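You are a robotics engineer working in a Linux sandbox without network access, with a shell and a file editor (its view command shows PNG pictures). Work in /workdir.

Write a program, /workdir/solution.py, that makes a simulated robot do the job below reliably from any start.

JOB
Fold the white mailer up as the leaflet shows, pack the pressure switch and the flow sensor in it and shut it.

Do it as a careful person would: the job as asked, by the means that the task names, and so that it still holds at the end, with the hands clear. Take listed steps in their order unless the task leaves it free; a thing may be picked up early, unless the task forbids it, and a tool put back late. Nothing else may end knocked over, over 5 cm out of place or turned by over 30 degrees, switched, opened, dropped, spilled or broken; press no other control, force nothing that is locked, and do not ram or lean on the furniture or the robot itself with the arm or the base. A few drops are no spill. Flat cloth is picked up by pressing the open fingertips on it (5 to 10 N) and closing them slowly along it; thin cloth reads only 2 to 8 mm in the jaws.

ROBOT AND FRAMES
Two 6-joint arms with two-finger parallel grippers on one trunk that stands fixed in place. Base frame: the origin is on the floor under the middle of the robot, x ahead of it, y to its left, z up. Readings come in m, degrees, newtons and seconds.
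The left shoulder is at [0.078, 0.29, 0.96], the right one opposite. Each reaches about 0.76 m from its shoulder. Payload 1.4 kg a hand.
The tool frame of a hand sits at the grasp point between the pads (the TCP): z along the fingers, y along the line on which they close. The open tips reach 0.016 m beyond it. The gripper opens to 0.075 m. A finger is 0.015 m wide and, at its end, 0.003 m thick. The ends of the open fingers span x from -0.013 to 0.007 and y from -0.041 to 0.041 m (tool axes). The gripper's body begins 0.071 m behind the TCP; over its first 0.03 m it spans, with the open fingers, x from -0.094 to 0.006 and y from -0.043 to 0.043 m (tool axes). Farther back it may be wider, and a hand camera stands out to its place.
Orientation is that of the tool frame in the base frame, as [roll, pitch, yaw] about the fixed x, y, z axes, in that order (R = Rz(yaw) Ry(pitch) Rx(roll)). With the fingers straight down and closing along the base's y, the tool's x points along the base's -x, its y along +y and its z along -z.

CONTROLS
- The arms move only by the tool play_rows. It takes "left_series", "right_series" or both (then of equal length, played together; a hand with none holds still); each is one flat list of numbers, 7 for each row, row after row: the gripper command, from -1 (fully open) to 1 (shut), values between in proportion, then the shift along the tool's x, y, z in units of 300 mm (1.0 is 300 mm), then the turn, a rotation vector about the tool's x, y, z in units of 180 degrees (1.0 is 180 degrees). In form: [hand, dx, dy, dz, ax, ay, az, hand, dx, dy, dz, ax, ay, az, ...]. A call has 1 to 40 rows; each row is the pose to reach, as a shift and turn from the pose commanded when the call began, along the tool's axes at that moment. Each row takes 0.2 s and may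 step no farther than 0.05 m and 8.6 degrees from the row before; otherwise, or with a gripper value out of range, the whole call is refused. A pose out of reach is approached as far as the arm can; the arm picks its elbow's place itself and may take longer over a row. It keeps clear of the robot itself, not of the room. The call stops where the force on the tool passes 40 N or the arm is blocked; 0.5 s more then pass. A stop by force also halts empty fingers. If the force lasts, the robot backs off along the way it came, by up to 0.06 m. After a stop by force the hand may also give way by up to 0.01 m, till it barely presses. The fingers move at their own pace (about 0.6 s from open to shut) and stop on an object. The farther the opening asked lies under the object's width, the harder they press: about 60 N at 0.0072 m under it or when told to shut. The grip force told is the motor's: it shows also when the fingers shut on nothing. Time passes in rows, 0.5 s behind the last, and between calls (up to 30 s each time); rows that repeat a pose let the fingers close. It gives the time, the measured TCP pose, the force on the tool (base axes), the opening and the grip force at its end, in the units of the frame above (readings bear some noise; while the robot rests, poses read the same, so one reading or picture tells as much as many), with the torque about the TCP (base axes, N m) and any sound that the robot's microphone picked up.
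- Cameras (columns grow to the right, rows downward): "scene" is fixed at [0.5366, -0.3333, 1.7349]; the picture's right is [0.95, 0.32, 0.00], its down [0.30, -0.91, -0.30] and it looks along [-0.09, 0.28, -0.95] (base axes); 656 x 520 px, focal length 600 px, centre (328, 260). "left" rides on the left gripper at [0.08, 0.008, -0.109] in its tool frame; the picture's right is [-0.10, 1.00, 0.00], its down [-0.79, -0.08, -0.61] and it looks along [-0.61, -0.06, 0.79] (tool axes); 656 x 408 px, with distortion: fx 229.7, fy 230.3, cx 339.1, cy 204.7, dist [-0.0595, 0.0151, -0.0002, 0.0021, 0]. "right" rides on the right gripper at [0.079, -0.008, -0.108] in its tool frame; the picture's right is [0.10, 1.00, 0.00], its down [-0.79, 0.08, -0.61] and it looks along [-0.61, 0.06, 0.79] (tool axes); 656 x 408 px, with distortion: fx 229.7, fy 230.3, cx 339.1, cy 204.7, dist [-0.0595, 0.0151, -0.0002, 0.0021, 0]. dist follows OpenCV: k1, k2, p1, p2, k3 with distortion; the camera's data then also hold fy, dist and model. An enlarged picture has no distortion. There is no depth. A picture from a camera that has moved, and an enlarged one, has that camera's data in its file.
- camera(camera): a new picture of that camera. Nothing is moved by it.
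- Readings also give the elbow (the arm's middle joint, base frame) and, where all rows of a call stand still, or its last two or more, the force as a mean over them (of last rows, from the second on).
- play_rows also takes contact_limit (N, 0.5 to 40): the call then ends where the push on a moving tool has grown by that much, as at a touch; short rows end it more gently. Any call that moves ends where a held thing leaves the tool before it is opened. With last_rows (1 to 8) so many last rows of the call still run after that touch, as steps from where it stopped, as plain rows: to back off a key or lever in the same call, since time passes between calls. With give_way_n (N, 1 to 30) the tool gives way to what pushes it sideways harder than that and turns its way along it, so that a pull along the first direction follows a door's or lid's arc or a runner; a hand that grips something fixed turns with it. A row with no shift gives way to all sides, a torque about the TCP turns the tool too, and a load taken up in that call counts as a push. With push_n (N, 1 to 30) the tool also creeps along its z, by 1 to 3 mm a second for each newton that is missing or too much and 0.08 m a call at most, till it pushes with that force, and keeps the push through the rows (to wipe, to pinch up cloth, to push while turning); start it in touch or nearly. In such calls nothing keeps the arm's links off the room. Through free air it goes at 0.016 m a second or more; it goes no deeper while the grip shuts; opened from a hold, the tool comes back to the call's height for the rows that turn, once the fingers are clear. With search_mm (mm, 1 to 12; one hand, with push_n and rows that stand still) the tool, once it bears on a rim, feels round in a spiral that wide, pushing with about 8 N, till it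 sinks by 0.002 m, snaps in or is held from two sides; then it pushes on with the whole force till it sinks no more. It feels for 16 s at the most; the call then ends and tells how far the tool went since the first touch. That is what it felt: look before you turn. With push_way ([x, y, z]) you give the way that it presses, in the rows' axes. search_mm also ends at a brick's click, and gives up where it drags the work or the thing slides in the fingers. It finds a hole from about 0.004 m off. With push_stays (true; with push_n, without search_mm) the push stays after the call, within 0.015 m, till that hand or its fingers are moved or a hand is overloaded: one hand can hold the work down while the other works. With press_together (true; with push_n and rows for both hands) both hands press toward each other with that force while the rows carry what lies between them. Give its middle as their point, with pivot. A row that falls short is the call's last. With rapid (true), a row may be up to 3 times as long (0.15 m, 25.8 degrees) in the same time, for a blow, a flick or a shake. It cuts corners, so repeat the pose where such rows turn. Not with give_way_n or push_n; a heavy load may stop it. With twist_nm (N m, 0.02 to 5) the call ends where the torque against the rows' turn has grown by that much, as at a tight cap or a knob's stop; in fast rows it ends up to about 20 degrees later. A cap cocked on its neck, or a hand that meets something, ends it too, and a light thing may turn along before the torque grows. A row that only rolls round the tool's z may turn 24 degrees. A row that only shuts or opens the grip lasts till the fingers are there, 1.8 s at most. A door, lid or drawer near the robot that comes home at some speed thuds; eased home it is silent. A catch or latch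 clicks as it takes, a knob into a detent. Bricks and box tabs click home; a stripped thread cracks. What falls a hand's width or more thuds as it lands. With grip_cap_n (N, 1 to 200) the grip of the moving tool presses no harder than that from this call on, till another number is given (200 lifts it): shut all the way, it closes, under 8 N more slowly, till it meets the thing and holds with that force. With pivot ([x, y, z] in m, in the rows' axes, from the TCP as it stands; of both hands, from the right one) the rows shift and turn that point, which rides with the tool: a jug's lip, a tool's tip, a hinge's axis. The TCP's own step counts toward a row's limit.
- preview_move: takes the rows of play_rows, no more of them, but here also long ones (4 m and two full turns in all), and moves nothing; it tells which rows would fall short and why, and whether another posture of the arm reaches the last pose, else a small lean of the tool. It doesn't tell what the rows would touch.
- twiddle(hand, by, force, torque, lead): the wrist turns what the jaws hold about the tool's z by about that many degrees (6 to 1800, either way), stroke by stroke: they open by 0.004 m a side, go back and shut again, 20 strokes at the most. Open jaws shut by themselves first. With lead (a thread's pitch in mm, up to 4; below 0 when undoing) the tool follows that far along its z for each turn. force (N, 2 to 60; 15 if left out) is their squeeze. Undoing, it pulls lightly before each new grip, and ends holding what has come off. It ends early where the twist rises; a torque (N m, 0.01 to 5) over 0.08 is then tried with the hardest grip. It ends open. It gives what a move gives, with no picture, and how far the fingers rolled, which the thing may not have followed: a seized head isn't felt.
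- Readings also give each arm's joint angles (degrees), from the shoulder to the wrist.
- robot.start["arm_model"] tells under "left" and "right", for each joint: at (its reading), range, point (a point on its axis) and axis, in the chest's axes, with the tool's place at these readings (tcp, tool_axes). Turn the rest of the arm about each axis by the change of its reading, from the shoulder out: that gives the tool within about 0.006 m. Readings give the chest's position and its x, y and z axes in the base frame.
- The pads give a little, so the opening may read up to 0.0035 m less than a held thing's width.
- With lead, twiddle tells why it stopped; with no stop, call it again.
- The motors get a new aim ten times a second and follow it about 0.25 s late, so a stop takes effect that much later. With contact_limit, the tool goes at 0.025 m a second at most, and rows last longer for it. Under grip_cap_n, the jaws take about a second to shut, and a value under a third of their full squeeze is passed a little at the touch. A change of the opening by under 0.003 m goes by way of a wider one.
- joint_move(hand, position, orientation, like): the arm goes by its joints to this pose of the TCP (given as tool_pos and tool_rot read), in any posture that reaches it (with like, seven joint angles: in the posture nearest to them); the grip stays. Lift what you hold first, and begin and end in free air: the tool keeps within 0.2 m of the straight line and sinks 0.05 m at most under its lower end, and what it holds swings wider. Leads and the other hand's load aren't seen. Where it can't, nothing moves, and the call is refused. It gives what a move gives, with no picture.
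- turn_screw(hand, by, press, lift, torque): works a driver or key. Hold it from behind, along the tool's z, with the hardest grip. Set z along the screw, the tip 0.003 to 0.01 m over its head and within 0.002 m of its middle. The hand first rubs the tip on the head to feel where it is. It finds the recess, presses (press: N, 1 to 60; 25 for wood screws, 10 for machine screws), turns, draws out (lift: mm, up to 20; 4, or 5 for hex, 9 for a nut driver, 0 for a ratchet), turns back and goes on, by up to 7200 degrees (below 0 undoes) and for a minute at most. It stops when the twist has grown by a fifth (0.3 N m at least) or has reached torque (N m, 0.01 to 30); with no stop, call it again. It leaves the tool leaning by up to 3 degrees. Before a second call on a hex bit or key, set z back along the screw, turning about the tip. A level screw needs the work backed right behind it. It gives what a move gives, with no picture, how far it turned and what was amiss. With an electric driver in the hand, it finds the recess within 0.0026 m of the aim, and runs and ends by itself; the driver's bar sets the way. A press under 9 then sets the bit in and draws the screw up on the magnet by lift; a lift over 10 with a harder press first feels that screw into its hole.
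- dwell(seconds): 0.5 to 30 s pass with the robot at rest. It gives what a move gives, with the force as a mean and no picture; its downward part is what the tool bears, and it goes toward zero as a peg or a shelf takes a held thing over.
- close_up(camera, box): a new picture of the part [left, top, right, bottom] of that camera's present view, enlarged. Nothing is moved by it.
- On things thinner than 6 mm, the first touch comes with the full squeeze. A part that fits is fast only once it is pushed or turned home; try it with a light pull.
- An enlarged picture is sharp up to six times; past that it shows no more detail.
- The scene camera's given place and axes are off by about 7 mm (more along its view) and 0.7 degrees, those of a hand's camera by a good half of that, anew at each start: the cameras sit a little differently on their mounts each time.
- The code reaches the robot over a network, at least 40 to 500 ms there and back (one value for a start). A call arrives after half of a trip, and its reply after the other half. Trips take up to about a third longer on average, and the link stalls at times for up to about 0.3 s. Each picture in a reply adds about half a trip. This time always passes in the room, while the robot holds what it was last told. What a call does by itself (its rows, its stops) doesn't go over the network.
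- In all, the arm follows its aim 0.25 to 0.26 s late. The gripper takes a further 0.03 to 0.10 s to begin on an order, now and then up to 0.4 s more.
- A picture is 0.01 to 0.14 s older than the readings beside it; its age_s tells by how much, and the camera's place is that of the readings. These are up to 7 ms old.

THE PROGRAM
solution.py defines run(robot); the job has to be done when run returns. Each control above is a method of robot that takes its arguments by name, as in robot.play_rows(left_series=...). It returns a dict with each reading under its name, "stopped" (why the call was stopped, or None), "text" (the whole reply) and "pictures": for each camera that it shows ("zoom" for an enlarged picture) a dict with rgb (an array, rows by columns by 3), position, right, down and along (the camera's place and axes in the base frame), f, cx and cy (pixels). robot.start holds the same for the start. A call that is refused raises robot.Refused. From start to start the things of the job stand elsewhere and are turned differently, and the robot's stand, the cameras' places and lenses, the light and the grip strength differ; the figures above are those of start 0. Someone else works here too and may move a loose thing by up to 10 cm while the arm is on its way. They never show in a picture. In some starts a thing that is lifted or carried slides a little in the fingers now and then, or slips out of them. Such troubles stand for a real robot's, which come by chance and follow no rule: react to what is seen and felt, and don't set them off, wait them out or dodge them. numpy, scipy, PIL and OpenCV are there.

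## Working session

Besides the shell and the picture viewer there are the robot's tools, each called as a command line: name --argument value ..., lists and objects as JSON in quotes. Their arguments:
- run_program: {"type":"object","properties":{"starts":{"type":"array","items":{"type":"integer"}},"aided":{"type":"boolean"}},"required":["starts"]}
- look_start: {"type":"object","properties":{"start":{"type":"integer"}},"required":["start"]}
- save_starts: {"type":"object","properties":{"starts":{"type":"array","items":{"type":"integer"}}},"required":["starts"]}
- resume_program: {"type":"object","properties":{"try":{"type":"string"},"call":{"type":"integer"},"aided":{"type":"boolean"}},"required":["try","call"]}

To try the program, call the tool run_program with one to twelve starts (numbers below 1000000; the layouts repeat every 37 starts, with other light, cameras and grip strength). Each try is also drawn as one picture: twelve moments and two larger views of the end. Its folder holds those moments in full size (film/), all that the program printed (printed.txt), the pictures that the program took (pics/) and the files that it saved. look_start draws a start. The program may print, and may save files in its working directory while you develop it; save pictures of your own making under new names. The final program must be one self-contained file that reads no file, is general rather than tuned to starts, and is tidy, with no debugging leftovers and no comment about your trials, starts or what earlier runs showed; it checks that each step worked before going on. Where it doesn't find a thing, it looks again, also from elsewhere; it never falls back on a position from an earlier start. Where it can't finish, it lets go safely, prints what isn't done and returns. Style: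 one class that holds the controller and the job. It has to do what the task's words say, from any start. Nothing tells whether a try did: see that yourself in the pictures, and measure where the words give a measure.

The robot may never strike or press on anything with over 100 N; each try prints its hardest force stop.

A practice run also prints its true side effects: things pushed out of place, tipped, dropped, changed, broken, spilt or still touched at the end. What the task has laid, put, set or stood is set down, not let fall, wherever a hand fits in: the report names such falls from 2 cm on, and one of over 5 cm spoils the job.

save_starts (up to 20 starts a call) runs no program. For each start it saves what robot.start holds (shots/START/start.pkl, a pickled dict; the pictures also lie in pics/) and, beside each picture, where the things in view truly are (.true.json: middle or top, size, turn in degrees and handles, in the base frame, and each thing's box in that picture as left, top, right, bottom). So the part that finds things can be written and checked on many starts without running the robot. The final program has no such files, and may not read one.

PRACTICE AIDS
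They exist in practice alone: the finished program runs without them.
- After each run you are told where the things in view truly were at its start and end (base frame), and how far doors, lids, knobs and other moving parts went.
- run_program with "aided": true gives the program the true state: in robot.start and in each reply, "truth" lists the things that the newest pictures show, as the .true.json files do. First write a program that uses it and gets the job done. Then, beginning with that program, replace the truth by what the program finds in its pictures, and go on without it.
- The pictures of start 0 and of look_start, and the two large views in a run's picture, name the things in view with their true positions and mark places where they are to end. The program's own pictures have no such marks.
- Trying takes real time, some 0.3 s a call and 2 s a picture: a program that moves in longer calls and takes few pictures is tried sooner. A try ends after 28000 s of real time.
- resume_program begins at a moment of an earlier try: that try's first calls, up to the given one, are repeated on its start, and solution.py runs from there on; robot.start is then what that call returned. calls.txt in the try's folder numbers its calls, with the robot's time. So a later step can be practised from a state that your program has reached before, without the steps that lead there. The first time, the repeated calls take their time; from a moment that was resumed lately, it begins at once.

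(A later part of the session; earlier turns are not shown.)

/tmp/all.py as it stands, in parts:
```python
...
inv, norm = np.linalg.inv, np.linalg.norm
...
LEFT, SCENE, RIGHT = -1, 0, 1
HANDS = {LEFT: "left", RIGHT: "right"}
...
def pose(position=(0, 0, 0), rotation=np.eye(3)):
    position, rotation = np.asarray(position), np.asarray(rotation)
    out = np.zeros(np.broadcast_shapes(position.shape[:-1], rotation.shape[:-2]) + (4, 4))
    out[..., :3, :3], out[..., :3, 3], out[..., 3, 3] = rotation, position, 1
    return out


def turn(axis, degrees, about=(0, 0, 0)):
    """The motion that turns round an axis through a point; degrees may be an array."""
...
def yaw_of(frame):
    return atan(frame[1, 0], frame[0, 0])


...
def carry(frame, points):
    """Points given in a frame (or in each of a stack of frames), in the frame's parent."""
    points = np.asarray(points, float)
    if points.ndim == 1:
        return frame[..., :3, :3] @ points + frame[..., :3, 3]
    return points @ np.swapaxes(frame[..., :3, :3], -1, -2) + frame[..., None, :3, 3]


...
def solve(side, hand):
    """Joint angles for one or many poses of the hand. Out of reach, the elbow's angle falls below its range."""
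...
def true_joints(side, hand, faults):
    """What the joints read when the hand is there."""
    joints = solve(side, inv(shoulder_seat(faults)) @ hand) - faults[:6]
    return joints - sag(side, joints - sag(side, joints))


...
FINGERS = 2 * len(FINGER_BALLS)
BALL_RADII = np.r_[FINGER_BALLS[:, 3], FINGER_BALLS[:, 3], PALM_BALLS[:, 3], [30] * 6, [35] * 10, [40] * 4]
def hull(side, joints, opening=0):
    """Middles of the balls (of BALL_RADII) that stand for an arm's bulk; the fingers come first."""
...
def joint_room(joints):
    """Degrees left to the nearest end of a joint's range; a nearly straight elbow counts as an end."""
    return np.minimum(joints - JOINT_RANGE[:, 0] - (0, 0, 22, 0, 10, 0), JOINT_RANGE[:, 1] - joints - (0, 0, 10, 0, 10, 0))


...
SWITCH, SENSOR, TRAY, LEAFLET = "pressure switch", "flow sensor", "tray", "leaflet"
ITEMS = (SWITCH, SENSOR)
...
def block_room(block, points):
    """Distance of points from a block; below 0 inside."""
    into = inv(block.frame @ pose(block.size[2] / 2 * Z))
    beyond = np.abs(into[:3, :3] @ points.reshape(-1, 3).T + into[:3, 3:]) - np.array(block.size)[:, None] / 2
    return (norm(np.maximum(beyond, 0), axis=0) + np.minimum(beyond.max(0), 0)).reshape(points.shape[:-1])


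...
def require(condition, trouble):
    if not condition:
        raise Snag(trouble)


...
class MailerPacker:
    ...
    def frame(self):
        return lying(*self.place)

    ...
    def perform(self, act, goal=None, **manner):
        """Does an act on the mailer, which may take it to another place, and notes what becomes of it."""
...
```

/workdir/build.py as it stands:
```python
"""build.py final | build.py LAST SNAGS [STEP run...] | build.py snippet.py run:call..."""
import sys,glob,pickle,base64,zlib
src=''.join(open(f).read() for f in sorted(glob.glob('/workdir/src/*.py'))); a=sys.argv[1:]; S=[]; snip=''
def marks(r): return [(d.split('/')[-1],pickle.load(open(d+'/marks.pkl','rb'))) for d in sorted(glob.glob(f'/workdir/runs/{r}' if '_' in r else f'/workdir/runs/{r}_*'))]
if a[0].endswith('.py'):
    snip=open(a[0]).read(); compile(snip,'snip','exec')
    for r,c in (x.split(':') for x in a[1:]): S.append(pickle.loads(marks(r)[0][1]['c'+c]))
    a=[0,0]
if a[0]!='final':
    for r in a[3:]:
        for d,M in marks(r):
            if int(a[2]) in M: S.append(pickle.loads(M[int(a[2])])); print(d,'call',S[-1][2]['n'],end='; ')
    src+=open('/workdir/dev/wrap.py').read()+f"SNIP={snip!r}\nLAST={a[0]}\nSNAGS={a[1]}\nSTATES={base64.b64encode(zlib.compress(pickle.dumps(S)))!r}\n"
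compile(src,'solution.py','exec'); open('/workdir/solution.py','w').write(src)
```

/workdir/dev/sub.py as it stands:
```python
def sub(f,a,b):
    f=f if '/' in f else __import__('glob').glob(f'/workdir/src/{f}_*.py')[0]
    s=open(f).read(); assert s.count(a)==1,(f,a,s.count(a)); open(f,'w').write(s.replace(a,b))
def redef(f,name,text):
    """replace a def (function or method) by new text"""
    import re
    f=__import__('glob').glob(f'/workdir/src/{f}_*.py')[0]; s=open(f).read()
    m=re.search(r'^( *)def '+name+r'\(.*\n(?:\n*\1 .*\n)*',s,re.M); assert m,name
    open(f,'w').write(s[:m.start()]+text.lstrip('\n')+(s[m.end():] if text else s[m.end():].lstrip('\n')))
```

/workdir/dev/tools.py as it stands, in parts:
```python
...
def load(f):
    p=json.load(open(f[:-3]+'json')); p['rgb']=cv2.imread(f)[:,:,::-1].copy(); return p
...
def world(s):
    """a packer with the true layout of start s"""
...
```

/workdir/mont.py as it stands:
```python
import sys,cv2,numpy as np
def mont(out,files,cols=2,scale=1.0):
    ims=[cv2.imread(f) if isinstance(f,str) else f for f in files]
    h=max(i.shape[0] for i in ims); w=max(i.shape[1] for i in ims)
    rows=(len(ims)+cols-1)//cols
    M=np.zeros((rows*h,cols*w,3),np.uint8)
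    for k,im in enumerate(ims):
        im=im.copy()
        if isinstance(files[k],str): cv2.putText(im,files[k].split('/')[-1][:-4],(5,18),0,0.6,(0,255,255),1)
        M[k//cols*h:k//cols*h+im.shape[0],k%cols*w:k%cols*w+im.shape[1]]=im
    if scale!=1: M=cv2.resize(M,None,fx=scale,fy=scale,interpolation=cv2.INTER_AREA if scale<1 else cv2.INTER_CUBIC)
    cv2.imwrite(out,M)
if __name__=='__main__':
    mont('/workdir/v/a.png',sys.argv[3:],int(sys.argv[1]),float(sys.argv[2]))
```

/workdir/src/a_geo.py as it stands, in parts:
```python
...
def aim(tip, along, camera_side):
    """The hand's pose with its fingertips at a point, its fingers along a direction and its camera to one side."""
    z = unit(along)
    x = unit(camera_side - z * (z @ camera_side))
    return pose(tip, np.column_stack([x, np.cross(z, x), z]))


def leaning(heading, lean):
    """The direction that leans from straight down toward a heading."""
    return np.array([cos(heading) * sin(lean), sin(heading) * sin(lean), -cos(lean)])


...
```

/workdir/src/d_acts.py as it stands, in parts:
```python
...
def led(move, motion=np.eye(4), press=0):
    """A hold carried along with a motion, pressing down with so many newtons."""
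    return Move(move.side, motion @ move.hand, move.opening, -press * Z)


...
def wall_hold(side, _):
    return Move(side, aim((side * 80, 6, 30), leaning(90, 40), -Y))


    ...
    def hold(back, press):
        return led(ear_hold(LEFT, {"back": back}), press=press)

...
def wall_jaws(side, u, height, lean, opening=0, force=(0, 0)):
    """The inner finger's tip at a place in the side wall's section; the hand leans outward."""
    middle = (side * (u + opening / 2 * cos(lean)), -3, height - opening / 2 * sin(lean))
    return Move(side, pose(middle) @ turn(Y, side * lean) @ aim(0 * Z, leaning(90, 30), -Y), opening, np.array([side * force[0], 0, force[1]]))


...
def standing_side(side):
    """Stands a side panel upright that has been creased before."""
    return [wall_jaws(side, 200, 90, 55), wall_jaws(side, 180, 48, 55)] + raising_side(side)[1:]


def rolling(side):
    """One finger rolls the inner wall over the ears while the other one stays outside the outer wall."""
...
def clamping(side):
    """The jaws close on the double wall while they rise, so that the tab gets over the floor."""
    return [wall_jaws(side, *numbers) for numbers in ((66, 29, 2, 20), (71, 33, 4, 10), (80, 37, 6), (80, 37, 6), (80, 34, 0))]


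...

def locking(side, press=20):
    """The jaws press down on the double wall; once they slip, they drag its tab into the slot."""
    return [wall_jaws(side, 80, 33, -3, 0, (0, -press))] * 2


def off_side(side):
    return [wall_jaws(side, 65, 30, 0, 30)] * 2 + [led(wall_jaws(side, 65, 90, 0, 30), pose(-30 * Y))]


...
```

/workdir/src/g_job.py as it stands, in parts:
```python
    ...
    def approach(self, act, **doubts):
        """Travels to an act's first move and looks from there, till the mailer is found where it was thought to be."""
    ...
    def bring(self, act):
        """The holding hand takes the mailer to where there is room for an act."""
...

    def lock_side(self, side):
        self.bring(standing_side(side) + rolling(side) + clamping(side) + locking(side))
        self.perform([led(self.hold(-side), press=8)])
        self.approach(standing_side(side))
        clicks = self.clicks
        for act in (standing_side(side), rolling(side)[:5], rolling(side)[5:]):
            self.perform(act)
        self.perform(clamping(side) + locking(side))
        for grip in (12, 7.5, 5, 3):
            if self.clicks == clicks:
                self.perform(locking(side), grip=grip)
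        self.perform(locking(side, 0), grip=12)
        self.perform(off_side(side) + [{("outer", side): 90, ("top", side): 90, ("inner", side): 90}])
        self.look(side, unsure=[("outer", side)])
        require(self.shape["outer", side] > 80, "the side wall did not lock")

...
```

```bash
cd /workdir && cat > /tmp/e.py <<'E'
exec(open('dev/sub.py').read())
sub('d','aim((side * 80, 6, 30), leaning(90, 40), -Y)','aim((side * 80, 6, 30), leaning(90, 50), -Y)')
sub('d','wall_jaws(side, 80, 33, -3, 0, (0, -press))','wall_jaws(side, 80, 33, 0, 0, (0, -press))')
sub('d','def locking(side, press=20):','def locking(side, press):')
redef('g','lock_side','''
    def lock_side(self, side):
        self.bring(standing_side(side) + rolling(side) + clamping(side))
        self.perform([led(self.hold(-side), press=8)])
        self.approach(standing_side(side))
        clicks = self.clicks
        self.perform(standing_side(side) + rolling(side))
        for press, grip in itertools.product((21, 25, 28), (200, 12, 7.5, 4)):
            if self.clicks == clicks:
                self.perform(clamping(side) * (grip == 200) + locking(side, press), grip=grip)
        self.perform(locking(side, 0), grip=12)
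        self.perform(off_side(side) + [{("outer", side): 90, ("top", side): 80, ("inner", side): 100}])
        require(self.clicks > clicks, "the tab did not click home")
''')
E
python3 /tmp/e.py; python3 build.py 10 0 9 071 2>&1 | tail -1; python3 - <<'E'
import pickle
print([k for k in pickle.load(open('/workdir/runs/071_start3/marks.pkl','rb'))][-12:])
E
sed -n 1,230p src/a_geo.py
```

```text
['c150', 'c153', 'c154', 'c155', 'c156', 'c158']
"""Folds the white mailer, packs the pressure switch and the flow sensor in it and shuts it.

Lengths are in mm and angles in degrees. The world frame is the robot's base frame raised to the bench top.
The mailer's frame lies on the bench under the middle of its floor: u to its right, v toward its lid, z up.
"""
import itertools
import re
from collections import namedtuple

import cv2
import numpy as np
from scipy.ndimage import gaussian_filter1d, map_coordinates
from scipy.optimize import least_squares
from scipy.spatial import ConvexHull, cKDTree
from scipy.spatial.transform import Rotation

inv, norm = np.linalg.inv, np.linalg.norm
X, Y, Z = np.eye(3)
LEFT, SCENE, RIGHT = -1, 0, 1
HANDS = {LEFT: "left", RIGHT: "right"}
CAMERAS = {**HANDS, SCENE: "scene"}


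# ---------------------------------------------------------------- poses

def cos(degrees):
    return np.cos(np.radians(degrees))


def sin(degrees):
    return np.sin(np.radians(degrees))


def atan(y, x):
    return np.degrees(np.arctan2(y, x))


def wrap(degrees):
    return (degrees + 180) % 360 - 180


def unit(v):
    v = np.asarray(v, float)
    return v / np.maximum(norm(v, axis=-1, keepdims=True), 1e-12)


def pose(position=(0, 0, 0), rotation=np.eye(3)):
    position, rotation = np.asarray(position), np.asarray(rotation)
    out = np.zeros(np.broadcast_shapes(position.shape[:-1], rotation.shape[:-2]) + (4, 4))
    out[..., :3, :3], out[..., :3, 3], out[..., 3, 3] = rotation, position, 1
    return out


def turn(axis, degrees, about=(0, 0, 0)):
    """The motion that turns round an axis through a point; degrees may be an array."""
    a, b, c = axis
    cross = np.array([[0, -c, b], [c, 0, -a], [-b, a, 0]])
    degrees = np.asarray(degrees, float)[..., None, None]
    rotation = np.eye(3) + sin(degrees) * cross + (1 - cos(degrees)) * (cross @ cross)
    return pose(about - rotation @ about, rotation)


def lying(x, y, yaw):
    return pose((x, y, 0)) @ turn(Z, yaw)


def yaw_of(frame):
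    return atan(frame[1, 0], frame[0, 0])


def nudge(six):
    """A small motion from three shifts and a rotation vector."""
    return pose(six[:3], Rotation.from_rotvec(six[3:6], degrees=True).as_matrix())


def carry(frame, points):
    """Points given in a frame (or in each of a stack of frames), in the frame's parent."""
    points = np.asarray(points, float)
    if points.ndim == 1:
        return frame[..., :3, :3] @ points + frame[..., :3, 3]
    return points @ np.swapaxes(frame[..., :3, :3], -1, -2) + frame[..., None, :3, 3]


def aim(tip, along, camera_side):
    """The hand's pose with its fingertips at a point, its fingers along a direction and its camera to one side."""
    z = unit(along)
    x = unit(camera_side - z * (z @ camera_side))
    return pose(tip, np.column_stack([x, np.cross(z, x), z]))


def leaning(heading, lean):
    """The direction that leans from straight down toward a heading."""
    return np.array([cos(heading) * sin(lean), sin(heading) * sin(lean), -cos(lean)])


def apart(a, b):
    """Distance and angle between poses."""
    trace = (a[..., :3, :3] * b[..., :3, :3]).sum((-1, -2))
    return norm(a[..., :3, 3] - b[..., :3, 3], axis=-1), np.degrees(np.arccos(np.clip((trace - 1) / 2, -1, 1)))


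def between(a, b, shares):
    shares = np.asarray(shares)[:, None]
    twist = Rotation.from_matrix(a[:3, :3].T @ b[:3, :3]).as_rotvec()
    return pose(a[:3, 3] + shares * (b[:3, 3] - a[:3, 3]), a[:3, :3] @ Rotation.from_rotvec(shares * twist).as_matrix())


# ---------------------------------------------------------------- the arms
# A hand's pose is that of its tool frame moved out to the fingertips.

BENCH = 740.0
TIP = 16.0
JAWS = 75.0
SHOULDER_X, SHOULDER_Y, SHOULDER_Z = 60.0, 300.0, 960.0 - BENCH
UPPER_ARM, FOREARM, FOREARM_RISE, WRIST, PALM, PALM_OFFSET = 264.0, 245.0, 60.0, 74.0, 166.3 + TIP, 43.9
JOINT_RANGE = np.array([[-148, 173], [-88, 118], [2, 175], [-88, 88], [2, 178], [-118, 118]], float)
JOINT_ZERO = np.array([0, 0, 90, 0, 90, 0], float)
JOINT_STIFFNESS = np.array([330, 330, 330, 15, 16, 11]) * 1e3 * np.pi / 180
PARKED = np.array([-25, -15, 125, 60, 90, 0], float)


def chain(side, joints):
    """The hand's pose, and a point and the direction of each joint's axis, for one or many sets of joint angles."""
    top = SHOULDER_Z + UPPER_ARM + FOREARM_RISE
    points = np.array([[0, 0, SHOULDER_Z], [20, 0, SHOULDER_Z], [20, 0, SHOULDER_Z + UPPER_ARM], [20 + FOREARM, 0, top],
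                       [20 + FOREARM + WRIST, 0, top], [55 + FOREARM + WRIST, 0, top]]) + (SHOULDER_X, -side * SHOULDER_Y, 0)
    axes = np.array([side * Z, Y, Y, Y, -side * Z, side * X])
    link, moved_points, moved_axes = np.eye(4), [], []
    for point, axis, angle in zip(points, axes, np.moveaxis(joints - JOINT_ZERO, -1, 0)):
        link = link @ turn(axis, angle, point)
        moved_points.append(carry(link, point))
        moved_axes.append(link[..., :3, :3] @ axis)
    hand = link @ pose(points[4] + (PALM, 0, -PALM_OFFSET), np.column_stack([-Z, Y, X]))
    return hand, np.stack(moved_points, -2), np.stack(moved_axes, -2)


def solve(side, hand):
    """Joint angles for one or many poses of the hand. Out of reach, the elbow's angle falls below its range."""
    wrist = carry(hand, (-PALM_OFFSET, 0, -PALM)) - (SHOULDER_X, -side * SHOULDER_Y, SHOULDER_Z)
    pan = atan(wrist[..., 1], wrist[..., 0])
    local = turn(Z, -pan) @ hand
    pitch = atan(-local[..., 2, 2], local[..., 0, 2])
    swing = np.degrees(np.arcsin(np.clip(local[..., 1, 2], -1, 1)))
    roll = atan(local[..., 1, 0], local[..., 1, 1])
    out = norm(wrist[..., :2], axis=-1) - 20 - WRIST * cos(pitch)
    up = wrist[..., 2] + WRIST * sin(pitch)
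    lower = np.hypot(FOREARM, FOREARM_RISE)
    stretch = (out ** 2 + up ** 2 - UPPER_ARM ** 2 - lower ** 2) / (2 * UPPER_ARM * lower)
    bend = np.degrees(np.arccos(np.clip(stretch, -1, 1)))
    shoulder = atan(out, up) - atan(lower * sin(bend), UPPER_ARM + lower * cos(bend))
    elbow = bend + atan(FOREARM_RISE, FOREARM)
    return np.stack([side * pan, shoulder, np.where(stretch < 1, elbow, 100 * (1 - stretch)),
                     pitch - shoulder - elbow + 90, 90 - side * swing, side * roll], -1)


# What the readings don't tell of an arm: six joint offsets, its camera's seat (shift, turn) and its shoulder's shift.
# Of the scene camera: its seat.
ARM_SPREAD = np.array([.3, .3, .3, 3, 3, 3, 3, 3, 3, .3, .3, .3, 4, 4, 10])
FAULT_SPREAD = {LEFT: ARM_SPREAD, RIGHT: ARM_SPREAD, SCENE: np.array([7, 7, 15, .6, .6, .6])}
SHOULDER_PITCH = 1.2


def sag(side, joints):
    """How far the joints stand beyond their readings under the weight of the wrist and the hand."""
    hand, points, axes = chain(side, joints)
    masses = np.stack([points[..., 4, :], points[..., 5, :], carry(hand, (-44, 0, -111))], -2)
    levers = np.einsum("m,...jmi->...ji", (0.47, 0.4, 0.7), masses[..., None, :, :] - points[..., None, :])
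    moments = (np.cross(levers, -9.81e-3 * Z) * axes).sum(-1)
    return moments * (0, 0, 0, 0.48, 1.25, 0) + (0, SHOULDER_PITCH, 0, 0, 0, 0)


def shoulder_seat(faults):
    return pose(faults[12:]) @ turn(Y, -SHOULDER_PITCH, (SHOULDER_X, 0, SHOULDER_Z - 41))


def true_hand(side, joints, faults):
    """Where the hand is when its joints read so."""
    return shoulder_seat(faults) @ chain(side, joints + faults[:6] + sag(side, joints))[0]


def true_joints(side, hand, faults):
    """What the joints read when the hand is there."""
    joints = solve(side, inv(shoulder_seat(faults)) @ hand) - faults[:6]
    return joints - sag(side, joints - sag(side, joints))


def strain(side, joints, pushes):
    """How far the soft joints must be led on for the fingertips to exert these forces and moments (N, N mm)."""
    hand, points, axes = chain(side, joints)
    levers = np.concatenate([np.cross(axes, hand[..., None, :3, 3] - points), axes], -1)
    return (levers @ pushes[..., None])[..., 0] / JOINT_STIFFNESS


def beads(a, b, radius, count):
    return np.column_stack([np.linspace(a, b, count), np.full(count, radius)])


FINGER_BALLS = np.vstack([[(0, 0, -5, 7), (-4, 0, -16, 10), (-6, 0, -29, 12), (-8, 3, -45, 15), (-10, 9, -62, 17), (-10, 13, -78, 17)],
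                          beads((-20, 0, -36), (-84, 4, -74), 12, 5), beads((-32, 6, -66), (-58, 6, -78), 16, 2)])
PALM_BALLS = np.vstack([beads((x, -33, -95), (x, 33, -95), 12, 5) for x in (-86, -65, -44, -24, -4)]
                       + [beads((-44, 0, -126), (-44, 0, -186), 30, 4), beads((-20, 0, -142), (70, 0, -142), 8, 7),
                          [(86, 0, -138, 20)]])
FINGERS = 2 * len(FINGER_BALLS)
BALL_RADII = np.r_[FINGER_BALLS[:, 3], FINGER_BALLS[:, 3], PALM_BALLS[:, 3], [30] * 6, [35] * 10, [40] * 4]


def hull(side, joints, opening=0):
    """Middles of the balls (of BALL_RADII) that stand for an arm's bulk; the fingers come first."""
    hand, points, axes = chain(side, joints)
    shoulder, elbow, wrist, swivel = (points[..., i, :] for i in (1, 2, 3, 4))
    motor, across = -side * axes[..., 4, :], axes[..., 3, :]
    rods = ((swivel + 30 * motor, swivel + 75 * motor, 3), (swivel + 50 * motor, wrist, 3),
            (wrist - 15 * across, wrist + 15 * across, 2), (wrist, elbow, 8), ((shoulder + elbow) / 2, elbow, 4))
    finger = FINGER_BALLS[:, :3] + np.asarray(opening)[..., None, None] / 2 * Y
    return np.concatenate([carry(hand, part) for part in (finger, finger * (1, -1, 1), PALM_BALLS[:, :3])]
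                          + [np.linspace(a, b, n, axis=-2) for a, b, n in rods], -2)


def joint_room(joints):
    """Degrees left to the nearest end of a joint's range; a nearly straight elbow counts as an end."""
    return np.minimum(joints - JOINT_RANGE[:, 0] - (0, 0, 22, 0, 10, 0), JOINT_RANGE[:, 1] - joints - (0, 0, 10, 0, 10, 0))


# ---------------------------------------------------------------- the mailer
# A shape is a dict: where the floor lies (the keys of PLACE) and each panel's angle at its crease. What is left out is 0.

Panel = namedtuple("Panel", "parent hinge axis outline")
CARD = 3.0
```

```bash
cd /workdir && cat dev/tools.py dev/layouts.py src/e_plan.py; sed -n '/^Block/,$p' src/c_find.py
```

```text
import glob,json,pickle,sys,time,os
os.environ["OMP_NUM_THREADS"]=os.environ["OPENBLAS_NUM_THREADS"]="1"
open('/tmp/all.py','w').write(''.join(open(f).read() for f in sorted(glob.glob('/workdir/src/*.py')))); exec(compile(open('/tmp/all.py').read(),'/tmp/all.py','exec'))
np.set_printoptions(precision=1,suppress=True,linewidth=220)
sys.path.insert(0,'/workdir')
from mont import mont
TRUE={'front':'front wall','back':'back wall','lid':'lid','tuck':'tuck flap'}
for _s,_n in HANDS.items(): TRUE.update({('front ear',_s):_n+' front ear',('back ear',_s):_n+' back ear',('outer',_s):_n+' outer wall',('top',_s):_n+' wall top',('inner',_s):_n+' inner wall',('wing',_s):_n+' lid wing'})
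def short(k): return k if isinstance(k,str) else {'front ear':'fe','back ear':'be','outer':'out','inner':'in'}.get(k[0],k[0])+'LR'[k[1]>0]
def fmt(d,p=0): return ' '.join(f'{short(k)}={v:.{p}f}' for k,v in d.items())
def load(f):
    p=json.load(open(f[:-3]+'json')); p['rgb']=cv2.imread(f)[:,:,::-1].copy(); return p
def read_pose(r,s): return pose(1e3*np.array(r[HANDS[s]+'_tool_pos'])-BENCH*Z,Rotation.from_euler('xyz',r[HANDS[s]+'_tool_rot'],degrees=True).as_matrix())@pose(TIP*Z)
def arm_balls(r,faults):
    return np.vstack([np.c_[hull(s,solve(s,true_hand(s,solve(s,read_pose(r,s)),faults[s])),r[HANDS[s]+'_opening']*1e3),BALL_RADII] for s in HANDS])
def draw(view,shape,k=1,balls=False):
    im=cv2.resize(view.rgb[:,:,::-1],None,fx=k,fy=k); e=visible_edges(view,shape); m=matches([view],shape)[0]
    for p,a in zip(e.pixel,m): cv2.circle(im,tuple((((p+.5)*k-.5)*16).astype(int)),16,(0,255,0) if a>.4 else (0,0,255),-1,16,4)
    if balls:
        for b in view.balls:
            d=b[:3]-view.pose[:3,3]; A=aim(b[:3],d,np.array([.3,.5,.7])); t=np.arange(0,360,20); P=pixels(view,carry(A,np.c_[cos(t),sin(t),0*t]*b[3]))
            if P.min()>-5e3: cv2.polylines(im,[(P*k).astype('i4')],True,(255,200,0),1)
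    return im
def world(s):
    """a packer with the true layout of start s"""
    L=pickle.load(open('/workdir/v/layouts.pkl','rb'))[s]; F,T,cam=pickle.load(open(f'/workdir/v/leaf{s}.pkl','rb'))
    if s==22: F=lying(500,380,-47)
    if s==17: T=lying(500,-70,-50)
    p=MailerPacker.__new__(MailerPacker); p.faults={k:np.zeros(15) for k in HANDS}; p.L=L
    p.things={'leaflet':Block(F@turn(X,60)@pose((0,151,-100)),(420,302,100),0),TRAY:Block(T@pose(-3*Z),(190,125,14),0)}
    for k in(SWITCH,SENSOR):
        if k.split()[1] in L: p.things[k]=Block(pose(4*Z)@lying(*L[k.split()[1]]),BLOCKS[k],0)
    p.shape=dict(zip(PLACE,L['mailer']))
    p.bench=ConvexHull(np.vstack([card_points(p.shape),carry(F,SHEET_CORNERS),carry(T,CORNERS*BLOCKS[TRAY])])[:,:2]).equations
    return p
def study(act,starts=range(37),S=None):
    S=STATIONS if S is None else S; o=[]
    for s in starts:
        G,m,c=world(s).leeway(act,S); o.append(f'{s}:{m.max():.1f}/{(m>1).sum()}@'+','.join(f'{v:.0f}' for v in G[c.argmin()]))
    print('  '.join(o),flush=True)
def why(p,act,place,lim=1.5):
    F=lying(*place); A={}; W={}
    def rec(k,v,i):
        if v<W.get(k,(lim,))[0]: W[k]=(round(float(v),1),i)
    sh={}
    for i,b in enumerate(act):
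        if isinstance(b,float): F=lying(*(p.place+b*(place-p.place))); continue
        if isinstance(b,dict): sh.update(b); rec('card',p.mailer_room(F[None],sh)[0]/12,i); continue
        for m in moves_of(b):
            q=true_joints(m.side,F@m.hand,p.faults[m.side]); n='LR'[m.side>0]
            for j,v in enumerate(joint_room(q)): rec(f'{n}j{j+1}'+'-+'[int(q[j]>JOINT_RANGE[j].mean())],v/6,i)
            A[m.side]=hull(m.side,solve(m.side,F@m.hand),m.opening)
            for k,B in dict(p.things,trunk=TRUNK).items(): rec(n+k,((block_room(B,A[m.side])-BALL_RADII).min()-4)/10,i)
            rec(n+'table',(A[m.side][FINGERS:,2]-BALL_RADII[FINGERS:]).min()/5,i)
        if len(A)==2: rec('arms',(arms_room(A[-1],A[1])-4)/10,i)
    rec('bench',(p.bench_room(carry(F,PANELS["floor"].outline)).min()+25)/12,0)
    print(place,W)
def clear(act,shape,name=''):
    """least room of palm/camera balls from the card and bench, and of fingers from the bench"""
    shape=dict(shape); o=[]
    for i,b in enumerate(act):
        if isinstance(b,dict): shape.update(b)
        elif not isinstance(b,float):
            T=cKDTree(card_points(shape))
            for m in moves_of(b):
                B=carry(m.hand,PALM_BALLS[:,:3]); d=T.query(B)[0]-PALM_BALLS[:,3]-1.5; f=FINGER_BALLS[:,:3]+m.opening/2*Y; f=carry(m.hand,np.vstack([f[1:],f[1:]*(1,-1,1)]))
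                o.append((d.min(),(B[:,2]-PALM_BALLS[:,3]).min(),(f[:,2]-np.tile(FINGER_BALLS[1:,3],2)).min(),i))
    o=np.array(o); print(name,*[f'{n} {o[:,k].min():.0f}@{o[o[:,k].argmin(),3]:.0f}' for k,n in enumerate(('card','bench','fingers'))])
def state(run,key):
    st=pickle.loads(pickle.load(open(glob.glob(f'/workdir/runs/{run}*/marks.pkl')[0],'rb'))[key])[1]
    p=MailerPacker.__new__(MailerPacker); p.__dict__.update(st); p.moves={k:Move(*v) for k,v in p.moves.items()}; p.things={k:Block(*v) for k,v in p.things.items()}; return p
exec(open('/workdir/dev/tools.py').read())
ims=[]; L={}
for s in range(37):
    A={}
    for c in ('left','right','scene'):
        T={t['name']:t for t in json.load(open(f'shots/{s}/pics/000_{c}.true.json'))['things']}; A.update(T)
        if c!='scene' and all('box' in T.get(k,{}) for k in('flow sensor','pressure switch')):
            b=np.array([T[k]['box'] for k in('flow sensor','pressure switch')]); c0=((b[:,:2].min(0)+b[:,2:].max(0))/2); im=cv2.imread(f'shots/{s}/pics/000_{c}.png')
            ims.append((-(b[:,2:]-b[:,:2]).prod(1).sum(),cv2.resize(cv2.getRectSubPix(im,(130,100),tuple(c0)),None,fx=3,fy=3,interpolation=2)))
    L[s]={k.split()[-1]:(A[k]['centre'][0]*1e3,A[k]['centre'][1]*1e3,A[k]['yaw']) for k in('white mailer','flow sensor','pressure switch','mailer leaflet') if k in A}
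    m,l=L[s]['mailer'],L[s].get('leaflet'); t=''
    if l: F=inv(lying(*l)); t=f"rel mailer {carry(F,(*m[:2],0))[:2].round()} {wrap(m[2]-l[2])} items {carry(F,[(*L[s][k][:2],0) for k in('sensor','switch') if k in L[s]] or [(0,0,0)]).mean(0)[:2].round()}"
    print(s,np.array(l or 0).round(),t)
pickle.dump(L,open('v/layouts.pkl','wb'))
ims.sort(key=lambda a:a[0]); mont('v/a.png',[i for _,i in ims[:4]],4)


# ---------------------------------------------------------------- where there is room to work

TRUNK = Block(pose((0, 0, 785 - BENCH)), (320, 760, 71), 0)
STATIONS = np.array(list(itertools.product(range(270, 600, 10), range(-200, 310, 12), range(-150, 20, 4))), float)


def block_room(block, points):
    """Distance of points from a block; below 0 inside."""
    into = inv(block.frame @ pose(block.size[2] / 2 * Z))
    beyond = np.abs(into[:3, :3] @ points.reshape(-1, 3).T + into[:3, 3:]) - np.array(block.size)[:, None] / 2
    return (norm(np.maximum(beyond, 0), axis=0) + np.minimum(beyond.max(0), 0)).reshape(points.shape[:-1])


def arms_room(balls, others):
    squares = (balls ** 2).sum(-1)[..., None] + (others ** 2).sum(-1)[..., None, :] - 2 * balls @ np.swapaxes(others, -1, -2)
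    return (np.sqrt(np.abs(squares)) - BALL_RADII - BALL_RADII[:, None]).min((-1, -2))


def frames_at(places):
    return pose(places * (1, 1, 0)) @ turn(Z, places[:, 2])


def line(start, end, step):
    return np.linspace(start, end, int(np.abs((end - start) / step).max()) + 2)


def route(start, goal, room, wanted, step, detours):
    """The corners of a way from start to goal that keeps the wanted room (less near its ends), by up to two detours; and what it lacks."""
    ends = room(np.array([start, goal]))

    def lack(a, b):
        points = line(a, b, step)
        near_ends = [have - 2 + np.abs((points - end) / step).max(1) for end, have in zip((start, goal), ends)]
        return max(0, (np.minimum(wanted, np.minimum(*near_ends)) - room(points)).max())

    best = (lack(start, goal), [start, goal])
    tried = []
    for via in sorted(detours, key=lambda via: norm((via - start) / step) + norm((via - goal) / step)):
        if not best[0] or len(tried) > 60:
            break
        if room(via[None])[0] >= min(wanted, *ends):
            tried.append((via, lack(start, via), lack(via, goal)))
            best = min(best, (max(tried[-1][1:]), [start, via, goal]), key=lambda way: way[0])
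    firsts, seconds = (sorted(tried, key=lambda entry: entry[leg])[:10] for leg in (1, 2))
    for (a, first, _), (b, _, last) in itertools.product(firsts, seconds):
        if max(first, last) < best[0]:
            best = min(best, (max(first, last, lack(a, b)), [start, a, b, goal]), key=lambda way: way[0])
    return best[::-1]
Block = namedtuple("Block", "frame size misfit")
DIRECTIONS = 16


def sweep(view, outline, places, yaws, slack, bonus=None):
    """Tries an outline at every place and yaw; gives the best (merit, x, y, yaw) for each yaw, the best first.

    outline(yaw) gives points on its edges, and points a little way along them with the bright side to the left.
    """
    slope = np.dstack(np.gradient(view.tone)[::-1])
    strength = np.clip((norm(slope, axis=2) - 0.008) / 0.015, 0, 1)
    heading = atan(slope[..., 1], slope[..., 0]) + 90
    reach = int(slack * view.lens[0] / norm(view.pose[:3, 3] - places.mean(0)) + 0.5)
    disc = cv2.getStructuringElement(cv2.MORPH_ELLIPSE, (2 * reach + 1,) * 2)
    maps = np.array([cv2.blur(cv2.dilate(strength * (np.abs(wrap(heading - k * 360 / DIRECTIONS)) < 22), disc), (reach | 1,) * 2)
                     for k in range(DIRECTIONS)])
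    maps = np.pad(maps - maps.mean(0) - 0.15, ((0, 0), (1, 1), (1, 1)))
    best = []
    for yaw in yaws:
        at, onward = (pixels(view, points + places[:, None]) for points in outline(yaw))
        way = np.round(atan(*np.moveaxis((onward - at)[..., ::-1], -1, 0)) * DIRECTIONS / 360).astype(int) % DIRECTIONS
        column, row = np.moveaxis(np.clip(at + 1.5, 0, np.array(maps.shape[:0:-1]) - 1).astype(int), -1, 0)
        merit = maps[way, row, column].sum(1) + (bonus(places, yaw) if bonus else 0)
        best.append((merit.max(), *places[merit.argmax(), :2], yaw))
    return sorted(best, reverse=True)


def grid(centre, reach, step):
    steps = np.arange(-reach, reach + 1, step)
    return np.array([(centre[0] + x, centre[1] + y, 0) for x in steps for y in steps if np.hypot(x, y) <= reach])


def find_mailer(view, shape, spread, reach):
    """Seeks the mailer, turned any way, within reach of where the shape has it."""
    centre = floor_frame(shape)[:3, 3]

    def outline(yaw):
        turned = {**shape, "yaw": yaw}
        edges, frames = visible_edges(view._replace(balls=view.balls[:0], lens=(30, 30, *view.lens[2:])), turned), panel_frames(turned)
        chosen = np.flatnonzero(edges.polarity >= 0)[::len(edges.panel) // 100 + 1]
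        points = on_panels(frames, edges.panel, edges.flat)[chosen] - centre
        bright_left = np.sign(edges.across[:, 1] * edges.along[:, 0] - edges.across[:, 0] * edges.along[:, 1])
        return points, points + (edges.run * bright_left[:, None])[chosen]

    guesses = sweep(view, outline, grid(centre, reach, 12), range(-180, 180, 6), 8)[:6]
    return max((fit([view], {**shape, "x": x, "y": y, "yaw": yaw}, {**spread, "x": 8, "y": 8, "yaw": 4}) for _, x, y, yaw in guesses),
               key=lambda sight: sight.count * sight.agreement)


def fit_blank(shot):
    """The place of the flat blank whose edges are marked in a shot."""
    seen, flat = (points[:, 0] + 1j * points[:, 1] for points in (ground(shot.view, shot.pixel, CARD), shot.flat))
    yaw = np.angle(np.vdot(flat - flat.mean(), seen - seen.mean()))
    middle = seen.mean() - flat.mean() * np.exp(1j * yaw)
    return {"x": middle.real, "y": middle.imag, "yaw": wrap(np.degrees(yaw) + 45) - 45}


SHEET_CORNERS = np.array([(-210, 0, 2), (210, 0, 2), (210, 150, 262), (-210, 150, 262)], float)


def find_leaflet(view, mailer):
    """The block that the leaflet on its stand takes up, if the view shows it."""
    sides = list(zip(SHEET_CORNERS, np.roll(SHEET_CORNERS, -1, 0), (30, 16, 10, 16)))
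    points = np.vstack([np.linspace(a, b, count + 2)[1:-1] for a, b, count in sides])
    onward = points + np.vstack([np.tile(unit(b - a), (count, 1)) for a, b, count in sides])
    paper = cv2.morphologyEx(view.tone, cv2.MORPH_CLOSE, np.ones((7, 7)))
    bright = paper > np.percentile(paper, 93) - 0.3
    printed = cv2.dilate(np.float32(bright & (paper > view.tone + 0.14)), np.ones((int(view.lens[0] / 25),) * 2)) * bright - 0.6
    sheet = np.linspace(*np.linspace(SHEET_CORNERS[:2], SHEET_CORNERS[:1:-1], 7)[1:-1].swapaxes(0, 1), 10)[1:-1].reshape(-1, 3)

    def outline(yaw):
        return carry(turn(Z, yaw), points), carry(turn(Z, yaw), onward)

    def print_inside(places, yaw):
        return sample(printed, pixels(view, carry(turn(Z, yaw), sheet) + places[:, None]), 0).sum(1)

    places = grid(mailer, 520, 16)
    places = places[(places[:, 0] > mailer[0] - 50) & (norm(places[:, :2] - mailer, axis=1) > 130)]
    merit, *place = max(sweep(view, outline, grid((x, y), 30, 5), yaw + np.arange(-6, 7, 1.5), 4, print_inside)[0]
                        for _, x, y, yaw in sweep(view, outline, places, range(-180, 1, 5), 12, print_inside)[:6])
    return Block(lying(*place) @ turn(X, 60) @ pose((0, 151, -100)), (420, 302, 100), 0) if merit > 0.35 * len(points) else None


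SWITCH, SENSOR, TRAY, LEAFLET = "pressure switch", "flow sensor", "tray", "leaflet"
ITEMS = (SWITCH, SENSOR)
BLOCKS = {SWITCH: (56, 32, 21), SENSOR: (48, 28, 20), TRAY: (190, 125, 10)}
CORNERS = np.array(list(itertools.product((-0.5, 0.5), (-0.5, 0.5), (0, 1))))
COMPASS = np.column_stack([cos(np.arange(0, 360, 10)), sin(np.arange(0, 360, 10))])


def patches(view, thing):
    """Outlines of the patches that have a thing's colour."""
    rgb = cv2.GaussianBlur(view.rgb.astype(np.float32), (0, 0), 0.8) + 8
    red, green, blue = np.moveaxis(rgb, -1, 0)
    if thing == SWITCH:
        mask = (red > 1.3 * green) & (red > 1.7 * blue) & (green > 1.05 * blue)
    elif thing == TRAY:
        mask = (blue > 1.65 * red) & (blue > 1.25 * green)
    else:
        mask = (rgb.max(-1) < 0.42 * np.percentile(blue, 75)) & (blue < 1.75 * red)
    mask = np.uint8(mask)
    if thing == SENSOR:
        for outline in patches(view, SWITCH):
            cv2.fillConvexPoly(mask, outline, 0)
        mask = cv2.morphologyEx(mask, cv2.MORPH_OPEN, np.ones((3, 3)))
    mask = cv2.morphologyEx(mask, cv2.MORPH_CLOSE, np.ones((5, 5)))
    outlines = [cv2.convexHull(c)[:, 0] for c in cv2.findContours(mask, cv2.RETR_LIST, cv2.CHAIN_APPROX_SIMPLE)[0]]
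    return [outline for outline in outlines if cv2.contourArea(outline) > 60]


def ground(view, at, height):
    """The points at that height which show at these pixels."""
    fx, fy, cx, cy, *distortion = view.lens
    rays = cv2.undistortPoints(np.float64(at)[:, None], np.array([[fx, 0, cx], [0, fy, cy], [0, 0, 1.]]), np.float64(distortion))[:, 0]
    rays = np.column_stack([rays, np.ones(len(rays))]) @ view.pose[:3, :3].T
    return view.pose[:3, 3] + rays * (height - view.pose[2, 3]) / np.minimum(rays[:, 2:], -1e-3)


def find_block(view, thing, near, reach, foot=3.0):
    """The block of a thing's size, lying on its back or side at that height, that fits a patch of its colour best."""
    length, width, height = BLOCKS[thing]
    found = []
    for outline in patches(view, thing):
        spots = ground(view, outline, foot + height / 2)
        middle, extent = (spots.min(0) + spots.max(0)) / 2, np.ptp(spots, axis=0).max()
        if norm(middle[:2] - near[:2]) > reach or not 0.6 * length < extent < 2.5 * length:
            continue
        support = (outline @ COMPASS.T).max(0) + 0.5
        scale = norm(middle - view.pose[:3, 3]) / view.lens[0]
        for size in [(length, width, height)] + [(length, height, width)] * (thing != TRAY):
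            def gaps(place):
                return scale * ((pixels(view, carry(lying(*place), CORNERS * size + foot * Z)) @ COMPASS.T).max(0) - support)

            best = min((least_squares(gaps, (*middle[:2], yaw), loss="soft_l1", max_nfev=15) for yaw in range(0, 180, 45)), key=lambda r: r.cost)
            found.append(Block(pose(foot * Z) @ lying(*best.x), size, np.abs(best.fun).mean() + 0.4 * (size[1] != width)))
    return min((block for block in found if block.misfit < 1.5 + length / 40), key=lambda block: block.misfit, default=None)
```

```bash
cd /workdir && cat > /tmp/s1.py <<'E'
exec(open('/workdir/dev/tools.py').read())
def grasps(item,h=9):
    out=[]
    for flip,pitch,roll in itertools.product((0,180),range(-75,76,5),range(-40,41,10)):
        out.append((flip,pitch,roll,item@pose(h*Z)@turn(Z,flip)@turn(X,roll)@aim(0*Z,leaning(0,pitch),-X)))
    return np.array([o[:3] for o in out]),np.array([o[3] for o in out])
for s in range(37):
    p=world(s); t=f'{s:2d}'
    for k in ITEMS:
        if k not in p.things: t+=' | none'; continue
        B=p.things[k]; G,H=grasps(B.frame,5); t+=' | %3.0f %4.0f y%4.0f'%(*B.frame[:2,3],(yaw_of(B.frame)+90)%180-90)
        for side in HANDS:
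            q=solve(side,H); b=hull(side,q,50); lee=np.min([joint_room(q).min(1)/6,(b[:,FINGERS:,2]-BALL_RADII[FINGERS:]).min(1)/12,((block_room(p.things['leaflet'],b)-BALL_RADII).min(1)-4)/10],0)
            ok=np.flatnonzero(lee>0.3)
            if len(ok): i=ok[np.argmin(np.abs(G[ok,1])+3*np.abs(G[ok,2]))]; t+=' %s(p%3d r%3d)'%('LR'[side>0],*G[i,1:])
            elif side==RIGHT: t+=' R-(%.1f)'%lee.max()
    a,b=(p.things[k].frame for k in ITEMS) if all(k in p.things for k in ITEMS) else (np.eye(4),)*2
    print(t,' rel',carry(inv(a),b[:3,3])[:2].round(), 'tray %.0f'%((yaw_of(p.things[TRAY].frame)+90)%180-90))
E
python3 /tmp/s1.py
```

```text
 0 | 643  -50 y  -6 L(p 50 r  0) R(p 40 r  0) | 627 -138 y -16 L(p 50 r-30) R(p 30 r  0)  rel [ 7. 89.] tray 81
 1 | 646  -76 y  28 L(p  0 r 40) R(p 35 r  0) | 610    6 y  18 L(p 45 r  0) R(p 35 r  0)  rel [ 7. 89.] tray -65
 2 | 626  -55 y  10 L(p 45 r-10) R(p 30 r  0) | 635 -144 y   0 L(p 50 r-30) R(p 25 r  0)  rel [ 7. 89.] tray -83
 3 | 598 -169 y  -7 L(p 45 r-30) R(p 20 r  0) | 579 -257 y -17 R(p 10 r  0)  rel [ 8. 90.] tray 79
 4 | 509  -93 y -32 L(p 25 r  0) R(p  0 r  0) | 562  -21 y -42 L(p 25 r  0) R(p  0 r-10)  rel [ 7. 89.] tray 54
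 5 | 649 -204 y -11 R(p 30 r  0) | 674 -118 y -21 R(p 45 r  0)  rel [ 8. 89.] tray 76
 6 | 579 -188 y  79 L(p-10 r-40) R(p  0 r  0) | 665 -211 y  69 R(p-15 r 10)  rel [ 6. 89.] tray -14
 7 | 628 -179 y  -7 R(p 25 r  0) | 646  -91 y -17 L(p 50 r-20) R(p 40 r  0)  rel [ 7. 90.] tray 78
 8 | 678  -69 y -31 R(p 50 r 10) | 626 -142 y -41 R(p-20 r  0)  rel [ 7. 89.] tray 55
 9 | 514  -62 y  67 L(p  0 r-10) R(p  5 r  0) | 593 -104 y  57 L(p  0 r 40) R(p 20 r  0)  rel [ 8. 89.] tray -27
10 | 711  -62 y -29 R(p 50 r 20) | 661 -137 y -39 R(p 50 r  0)  rel [ 7. 90.] tray 56
11 | 545 -115 y  68 L(p-15 r-20) R(p 10 r  0) | 625 -155 y  58 R(p 30 r  0)  rel [ 7. 89.] tray -26
12 | 701  -75 y   9 R(p 45 r  0) | 694   14 y  -1 L(p 50 r-10) R(p 50 r 20)  rel [ 7. 89.] tray -85
13 | 701  -39 y  11 L(p 50 r-30) R(p 50 r  0) | 710 -128 y   1 R(p 45 r  0)  rel [ 8. 89.] tray -83
14 | 685 -111 y  57 R(p 50 r  0) | 755 -166 y  47 R(p 50 r-20)  rel [ 8. 89.] tray -38
15 | 627 -244 y -33 R(p 25 r  0) | 682 -173 y -43 R(p 40 r 10)  rel [ 7. 90.] tray 52
16 | 598  -49 y -84 L(p 40 r 10) R(p-10 r 10) | 688  -48 y  86 L(p 35 r 40) R(p-10 r 30)  rel [ 8. 90.] tray 1
17 | 505  -68 y -41 L(p 20 r  0) R(p  0 r  0) | 441 -131 y -51 L(p 20 r  0) R(p  0 r  0)  rel [ 7. 90.] tray -50
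18 | 668  -68 y -62 L(p 50 r 20) R(p  0 r-30) | 585 -103 y -72 L(p 50 r  0) R(p  0 r-10)  rel [ 8. 90.] tray 24
19 | 593  -20 y  29 L(p-20 r 10) R(p 30 r  0) | 631 -101 y  19 L(p-30 r 30) R(p 30 r  0)  rel [ 6. 89.] tray -65
20 | 738 -186 y  65 R(p-20 r 30) | 660 -141 y  55 R(p 40 r  0)  rel [ 8. 90.] tray -30
21 | 673  -11 y -71 L(p 45 r 20) R(p  0 r-40) | 586  -33 y -81 L(p 45 r  0) R(p -5 r 10)  rel [ 8. 89.] tray 18
22 | 557 -231 y  11 L(p 45 r-40) R(p  5 r  0) | 548 -142 y   1 L(p 45 r-10) R(p 10 r  0)  rel [ 8. 89.] tray -83
23 | 650   19 y  19 L(p 40 r-10) R(p 45 r  0) | 673  -68 y   9 L(p 45 r-30) R(p 40 r  0)  rel [ 7. 90.] tray -74
24 | 512 -513 y -69 R(p  5 r  0) | 426 -539 y -79 R(p  0 r  0)  rel [ 7. 90.] tray 17
25 | 573  -92 y  77 L(p-15 r-20) R(p 20 r  0) | 487  -65 y  67 L(p  0 r-10) R(p  0 r  0)  rel [ 7. 90.] tray -17
26 | 706 -106 y   3 R(p 45 r  0) | 703 -196 y  -7 R(p 40 r  0)  rel [ 8. 90.] tray 88
27 | 570  -89 y  43 L(p  0 r-30) R(p 15 r  0) | 514  -18 y  33 L(p-10 r  0) R(p 15 r  0)  rel [ 7. 90.] tray -51
28 | 550  -91 y -85 L(p 45 r  0) R(p  0 r  0) | 640  -91 y  85 L(p  0 r-40) R(p-25 r 10)  rel [ 8. 90.] tray 2
29 | 709 -124 y -12 R(p 50 r  0) | 683 -210 y -22 R(p 40 r  0)  rel [ 8. 90.] tray 74
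30 | 596  -61 y  59 L(p  0 r 30) R(p 25 r  0) | 669 -113 y  49 R(p 40 r  0)  rel [ 7. 89.] tray -36
31 | 634 -219 y  80 R(p  0 r 10) | 721 -241 y  70 R(p  0 r 30)  rel [ 7. 89.] tray -14
32 | 645  -36 y  49 L(p  0 r-40) R(p 40 r  0) | 581   28 y  39 L(p  0 r 10) R(p 30 r  0)  rel [ 6. 90.] tray -45
33 | 490 -194 y -64 L(p 40 r  0) R(p  0 r  0) | 573 -162 y -74 L(p 50 r 10) R(p  0 r 10)  rel [ 8. 89.] tray 22
34 | 720  -94 y  45 R(p 50 r-10) | 662  -25 y  35 L(p-15 r 30) R(p 40 r  0)  rel [ 8. 90.] tray -49
35 | 600 -111 y -32 L(p 45 r  0) R(p 25 r  0) | 654  -40 y -42 L(p 50 r  0) R(p-20 r-20)  rel [ 8. 89.] tray 54
36 | 709  -84 y -47 R(p-20 r-30) | 639 -140 y -57 L(p 50 r 40) R(p  0 r-20)  rel [ 7. 89.] tray 40
```

```bash
cd /workdir && cat > /tmp/s1.py <<'E'
exec(open('/workdir/dev/tools.py').read())
G=np.array(list(itertools.product((0,180),range(-45,46,5),range(-25,56,5),range(-20,21,5))),float)
H0=turn(Z,G[:,0]+G[:,1])@turn(X,G[:,3])@turn(Y,-G[:,2])@aim(0*Z,-Z,-X)
H0=pose(np.c_[12*H0[:,:2,2],6+0.25*abs(G[:,3])])@H0
cost=(abs(G[:,1])/12)**2+(abs(G[:,3])/8)**2+((G[:,2]-np.clip(G[:,2],25,40))/15)**2
for s in range(37):
    p=world(s); t=''
    for k in ITEMS:
        B=p.things[k]; H=B.frame@H0; side=RIGHT
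        q=true_joints(side,H,np.zeros(15)); b=hull(side,solve(side,H),50); lee=np.min([joint_room(q).min(1)/6,(b[:,FINGERS:,2]-BALL_RADII[FINGERS:]).min(1)/12,((block_room(p.things['leaflet'],b)-BALL_RADII).min(1)-4)/10],0)
        ok=np.flatnonzero(lee>0.4)
        if len(ok):
            i=ok[np.argmin(cost[ok])]
            if cost[i]>0.6: t+=' | %s skew %d pitch %d roll %d cost %.1f'%(k[-6:],*G[i,1:],cost[i])
        else: t+=' | none'
    if t: print(s,t)
E
python3 /tmp/s1.py
```

```text
8  | switch skew 10 pitch 50 roll 5 cost 1.5
10  | switch skew 20 pitch 50 roll 15 cost 6.7
12  | none
13  | switch skew 0 pitch 50 roll 10 cost 2.0
14  | none
15  | sensor skew 5 pitch 45 roll 5 cost 0.7
16  | sensor skew -25 pitch 50 roll -10 cost 6.3
18  | switch skew 25 pitch 45 roll 15 cost 8.0 | sensor skew -10 pitch 25 roll -5 cost 1.1
20  | switch skew -20 pitch 50 roll -15 cost 6.7
21  | switch skew -30 pitch 50 roll -20 cost 12.9
28  | sensor skew -5 pitch 50 roll -5 cost 1.0
31  | sensor skew -10 pitch 50 roll -15 cost 4.7
34  | switch skew -5 pitch 50 roll -10 cost 2.2
35  | sensor skew 10 pitch 50 roll 10 cost 2.7
36  | switch skew 15 pitch 50 roll 20 cost 8.3 | sensor skew 10 pitch 40 roll 5 cost 1.1
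```

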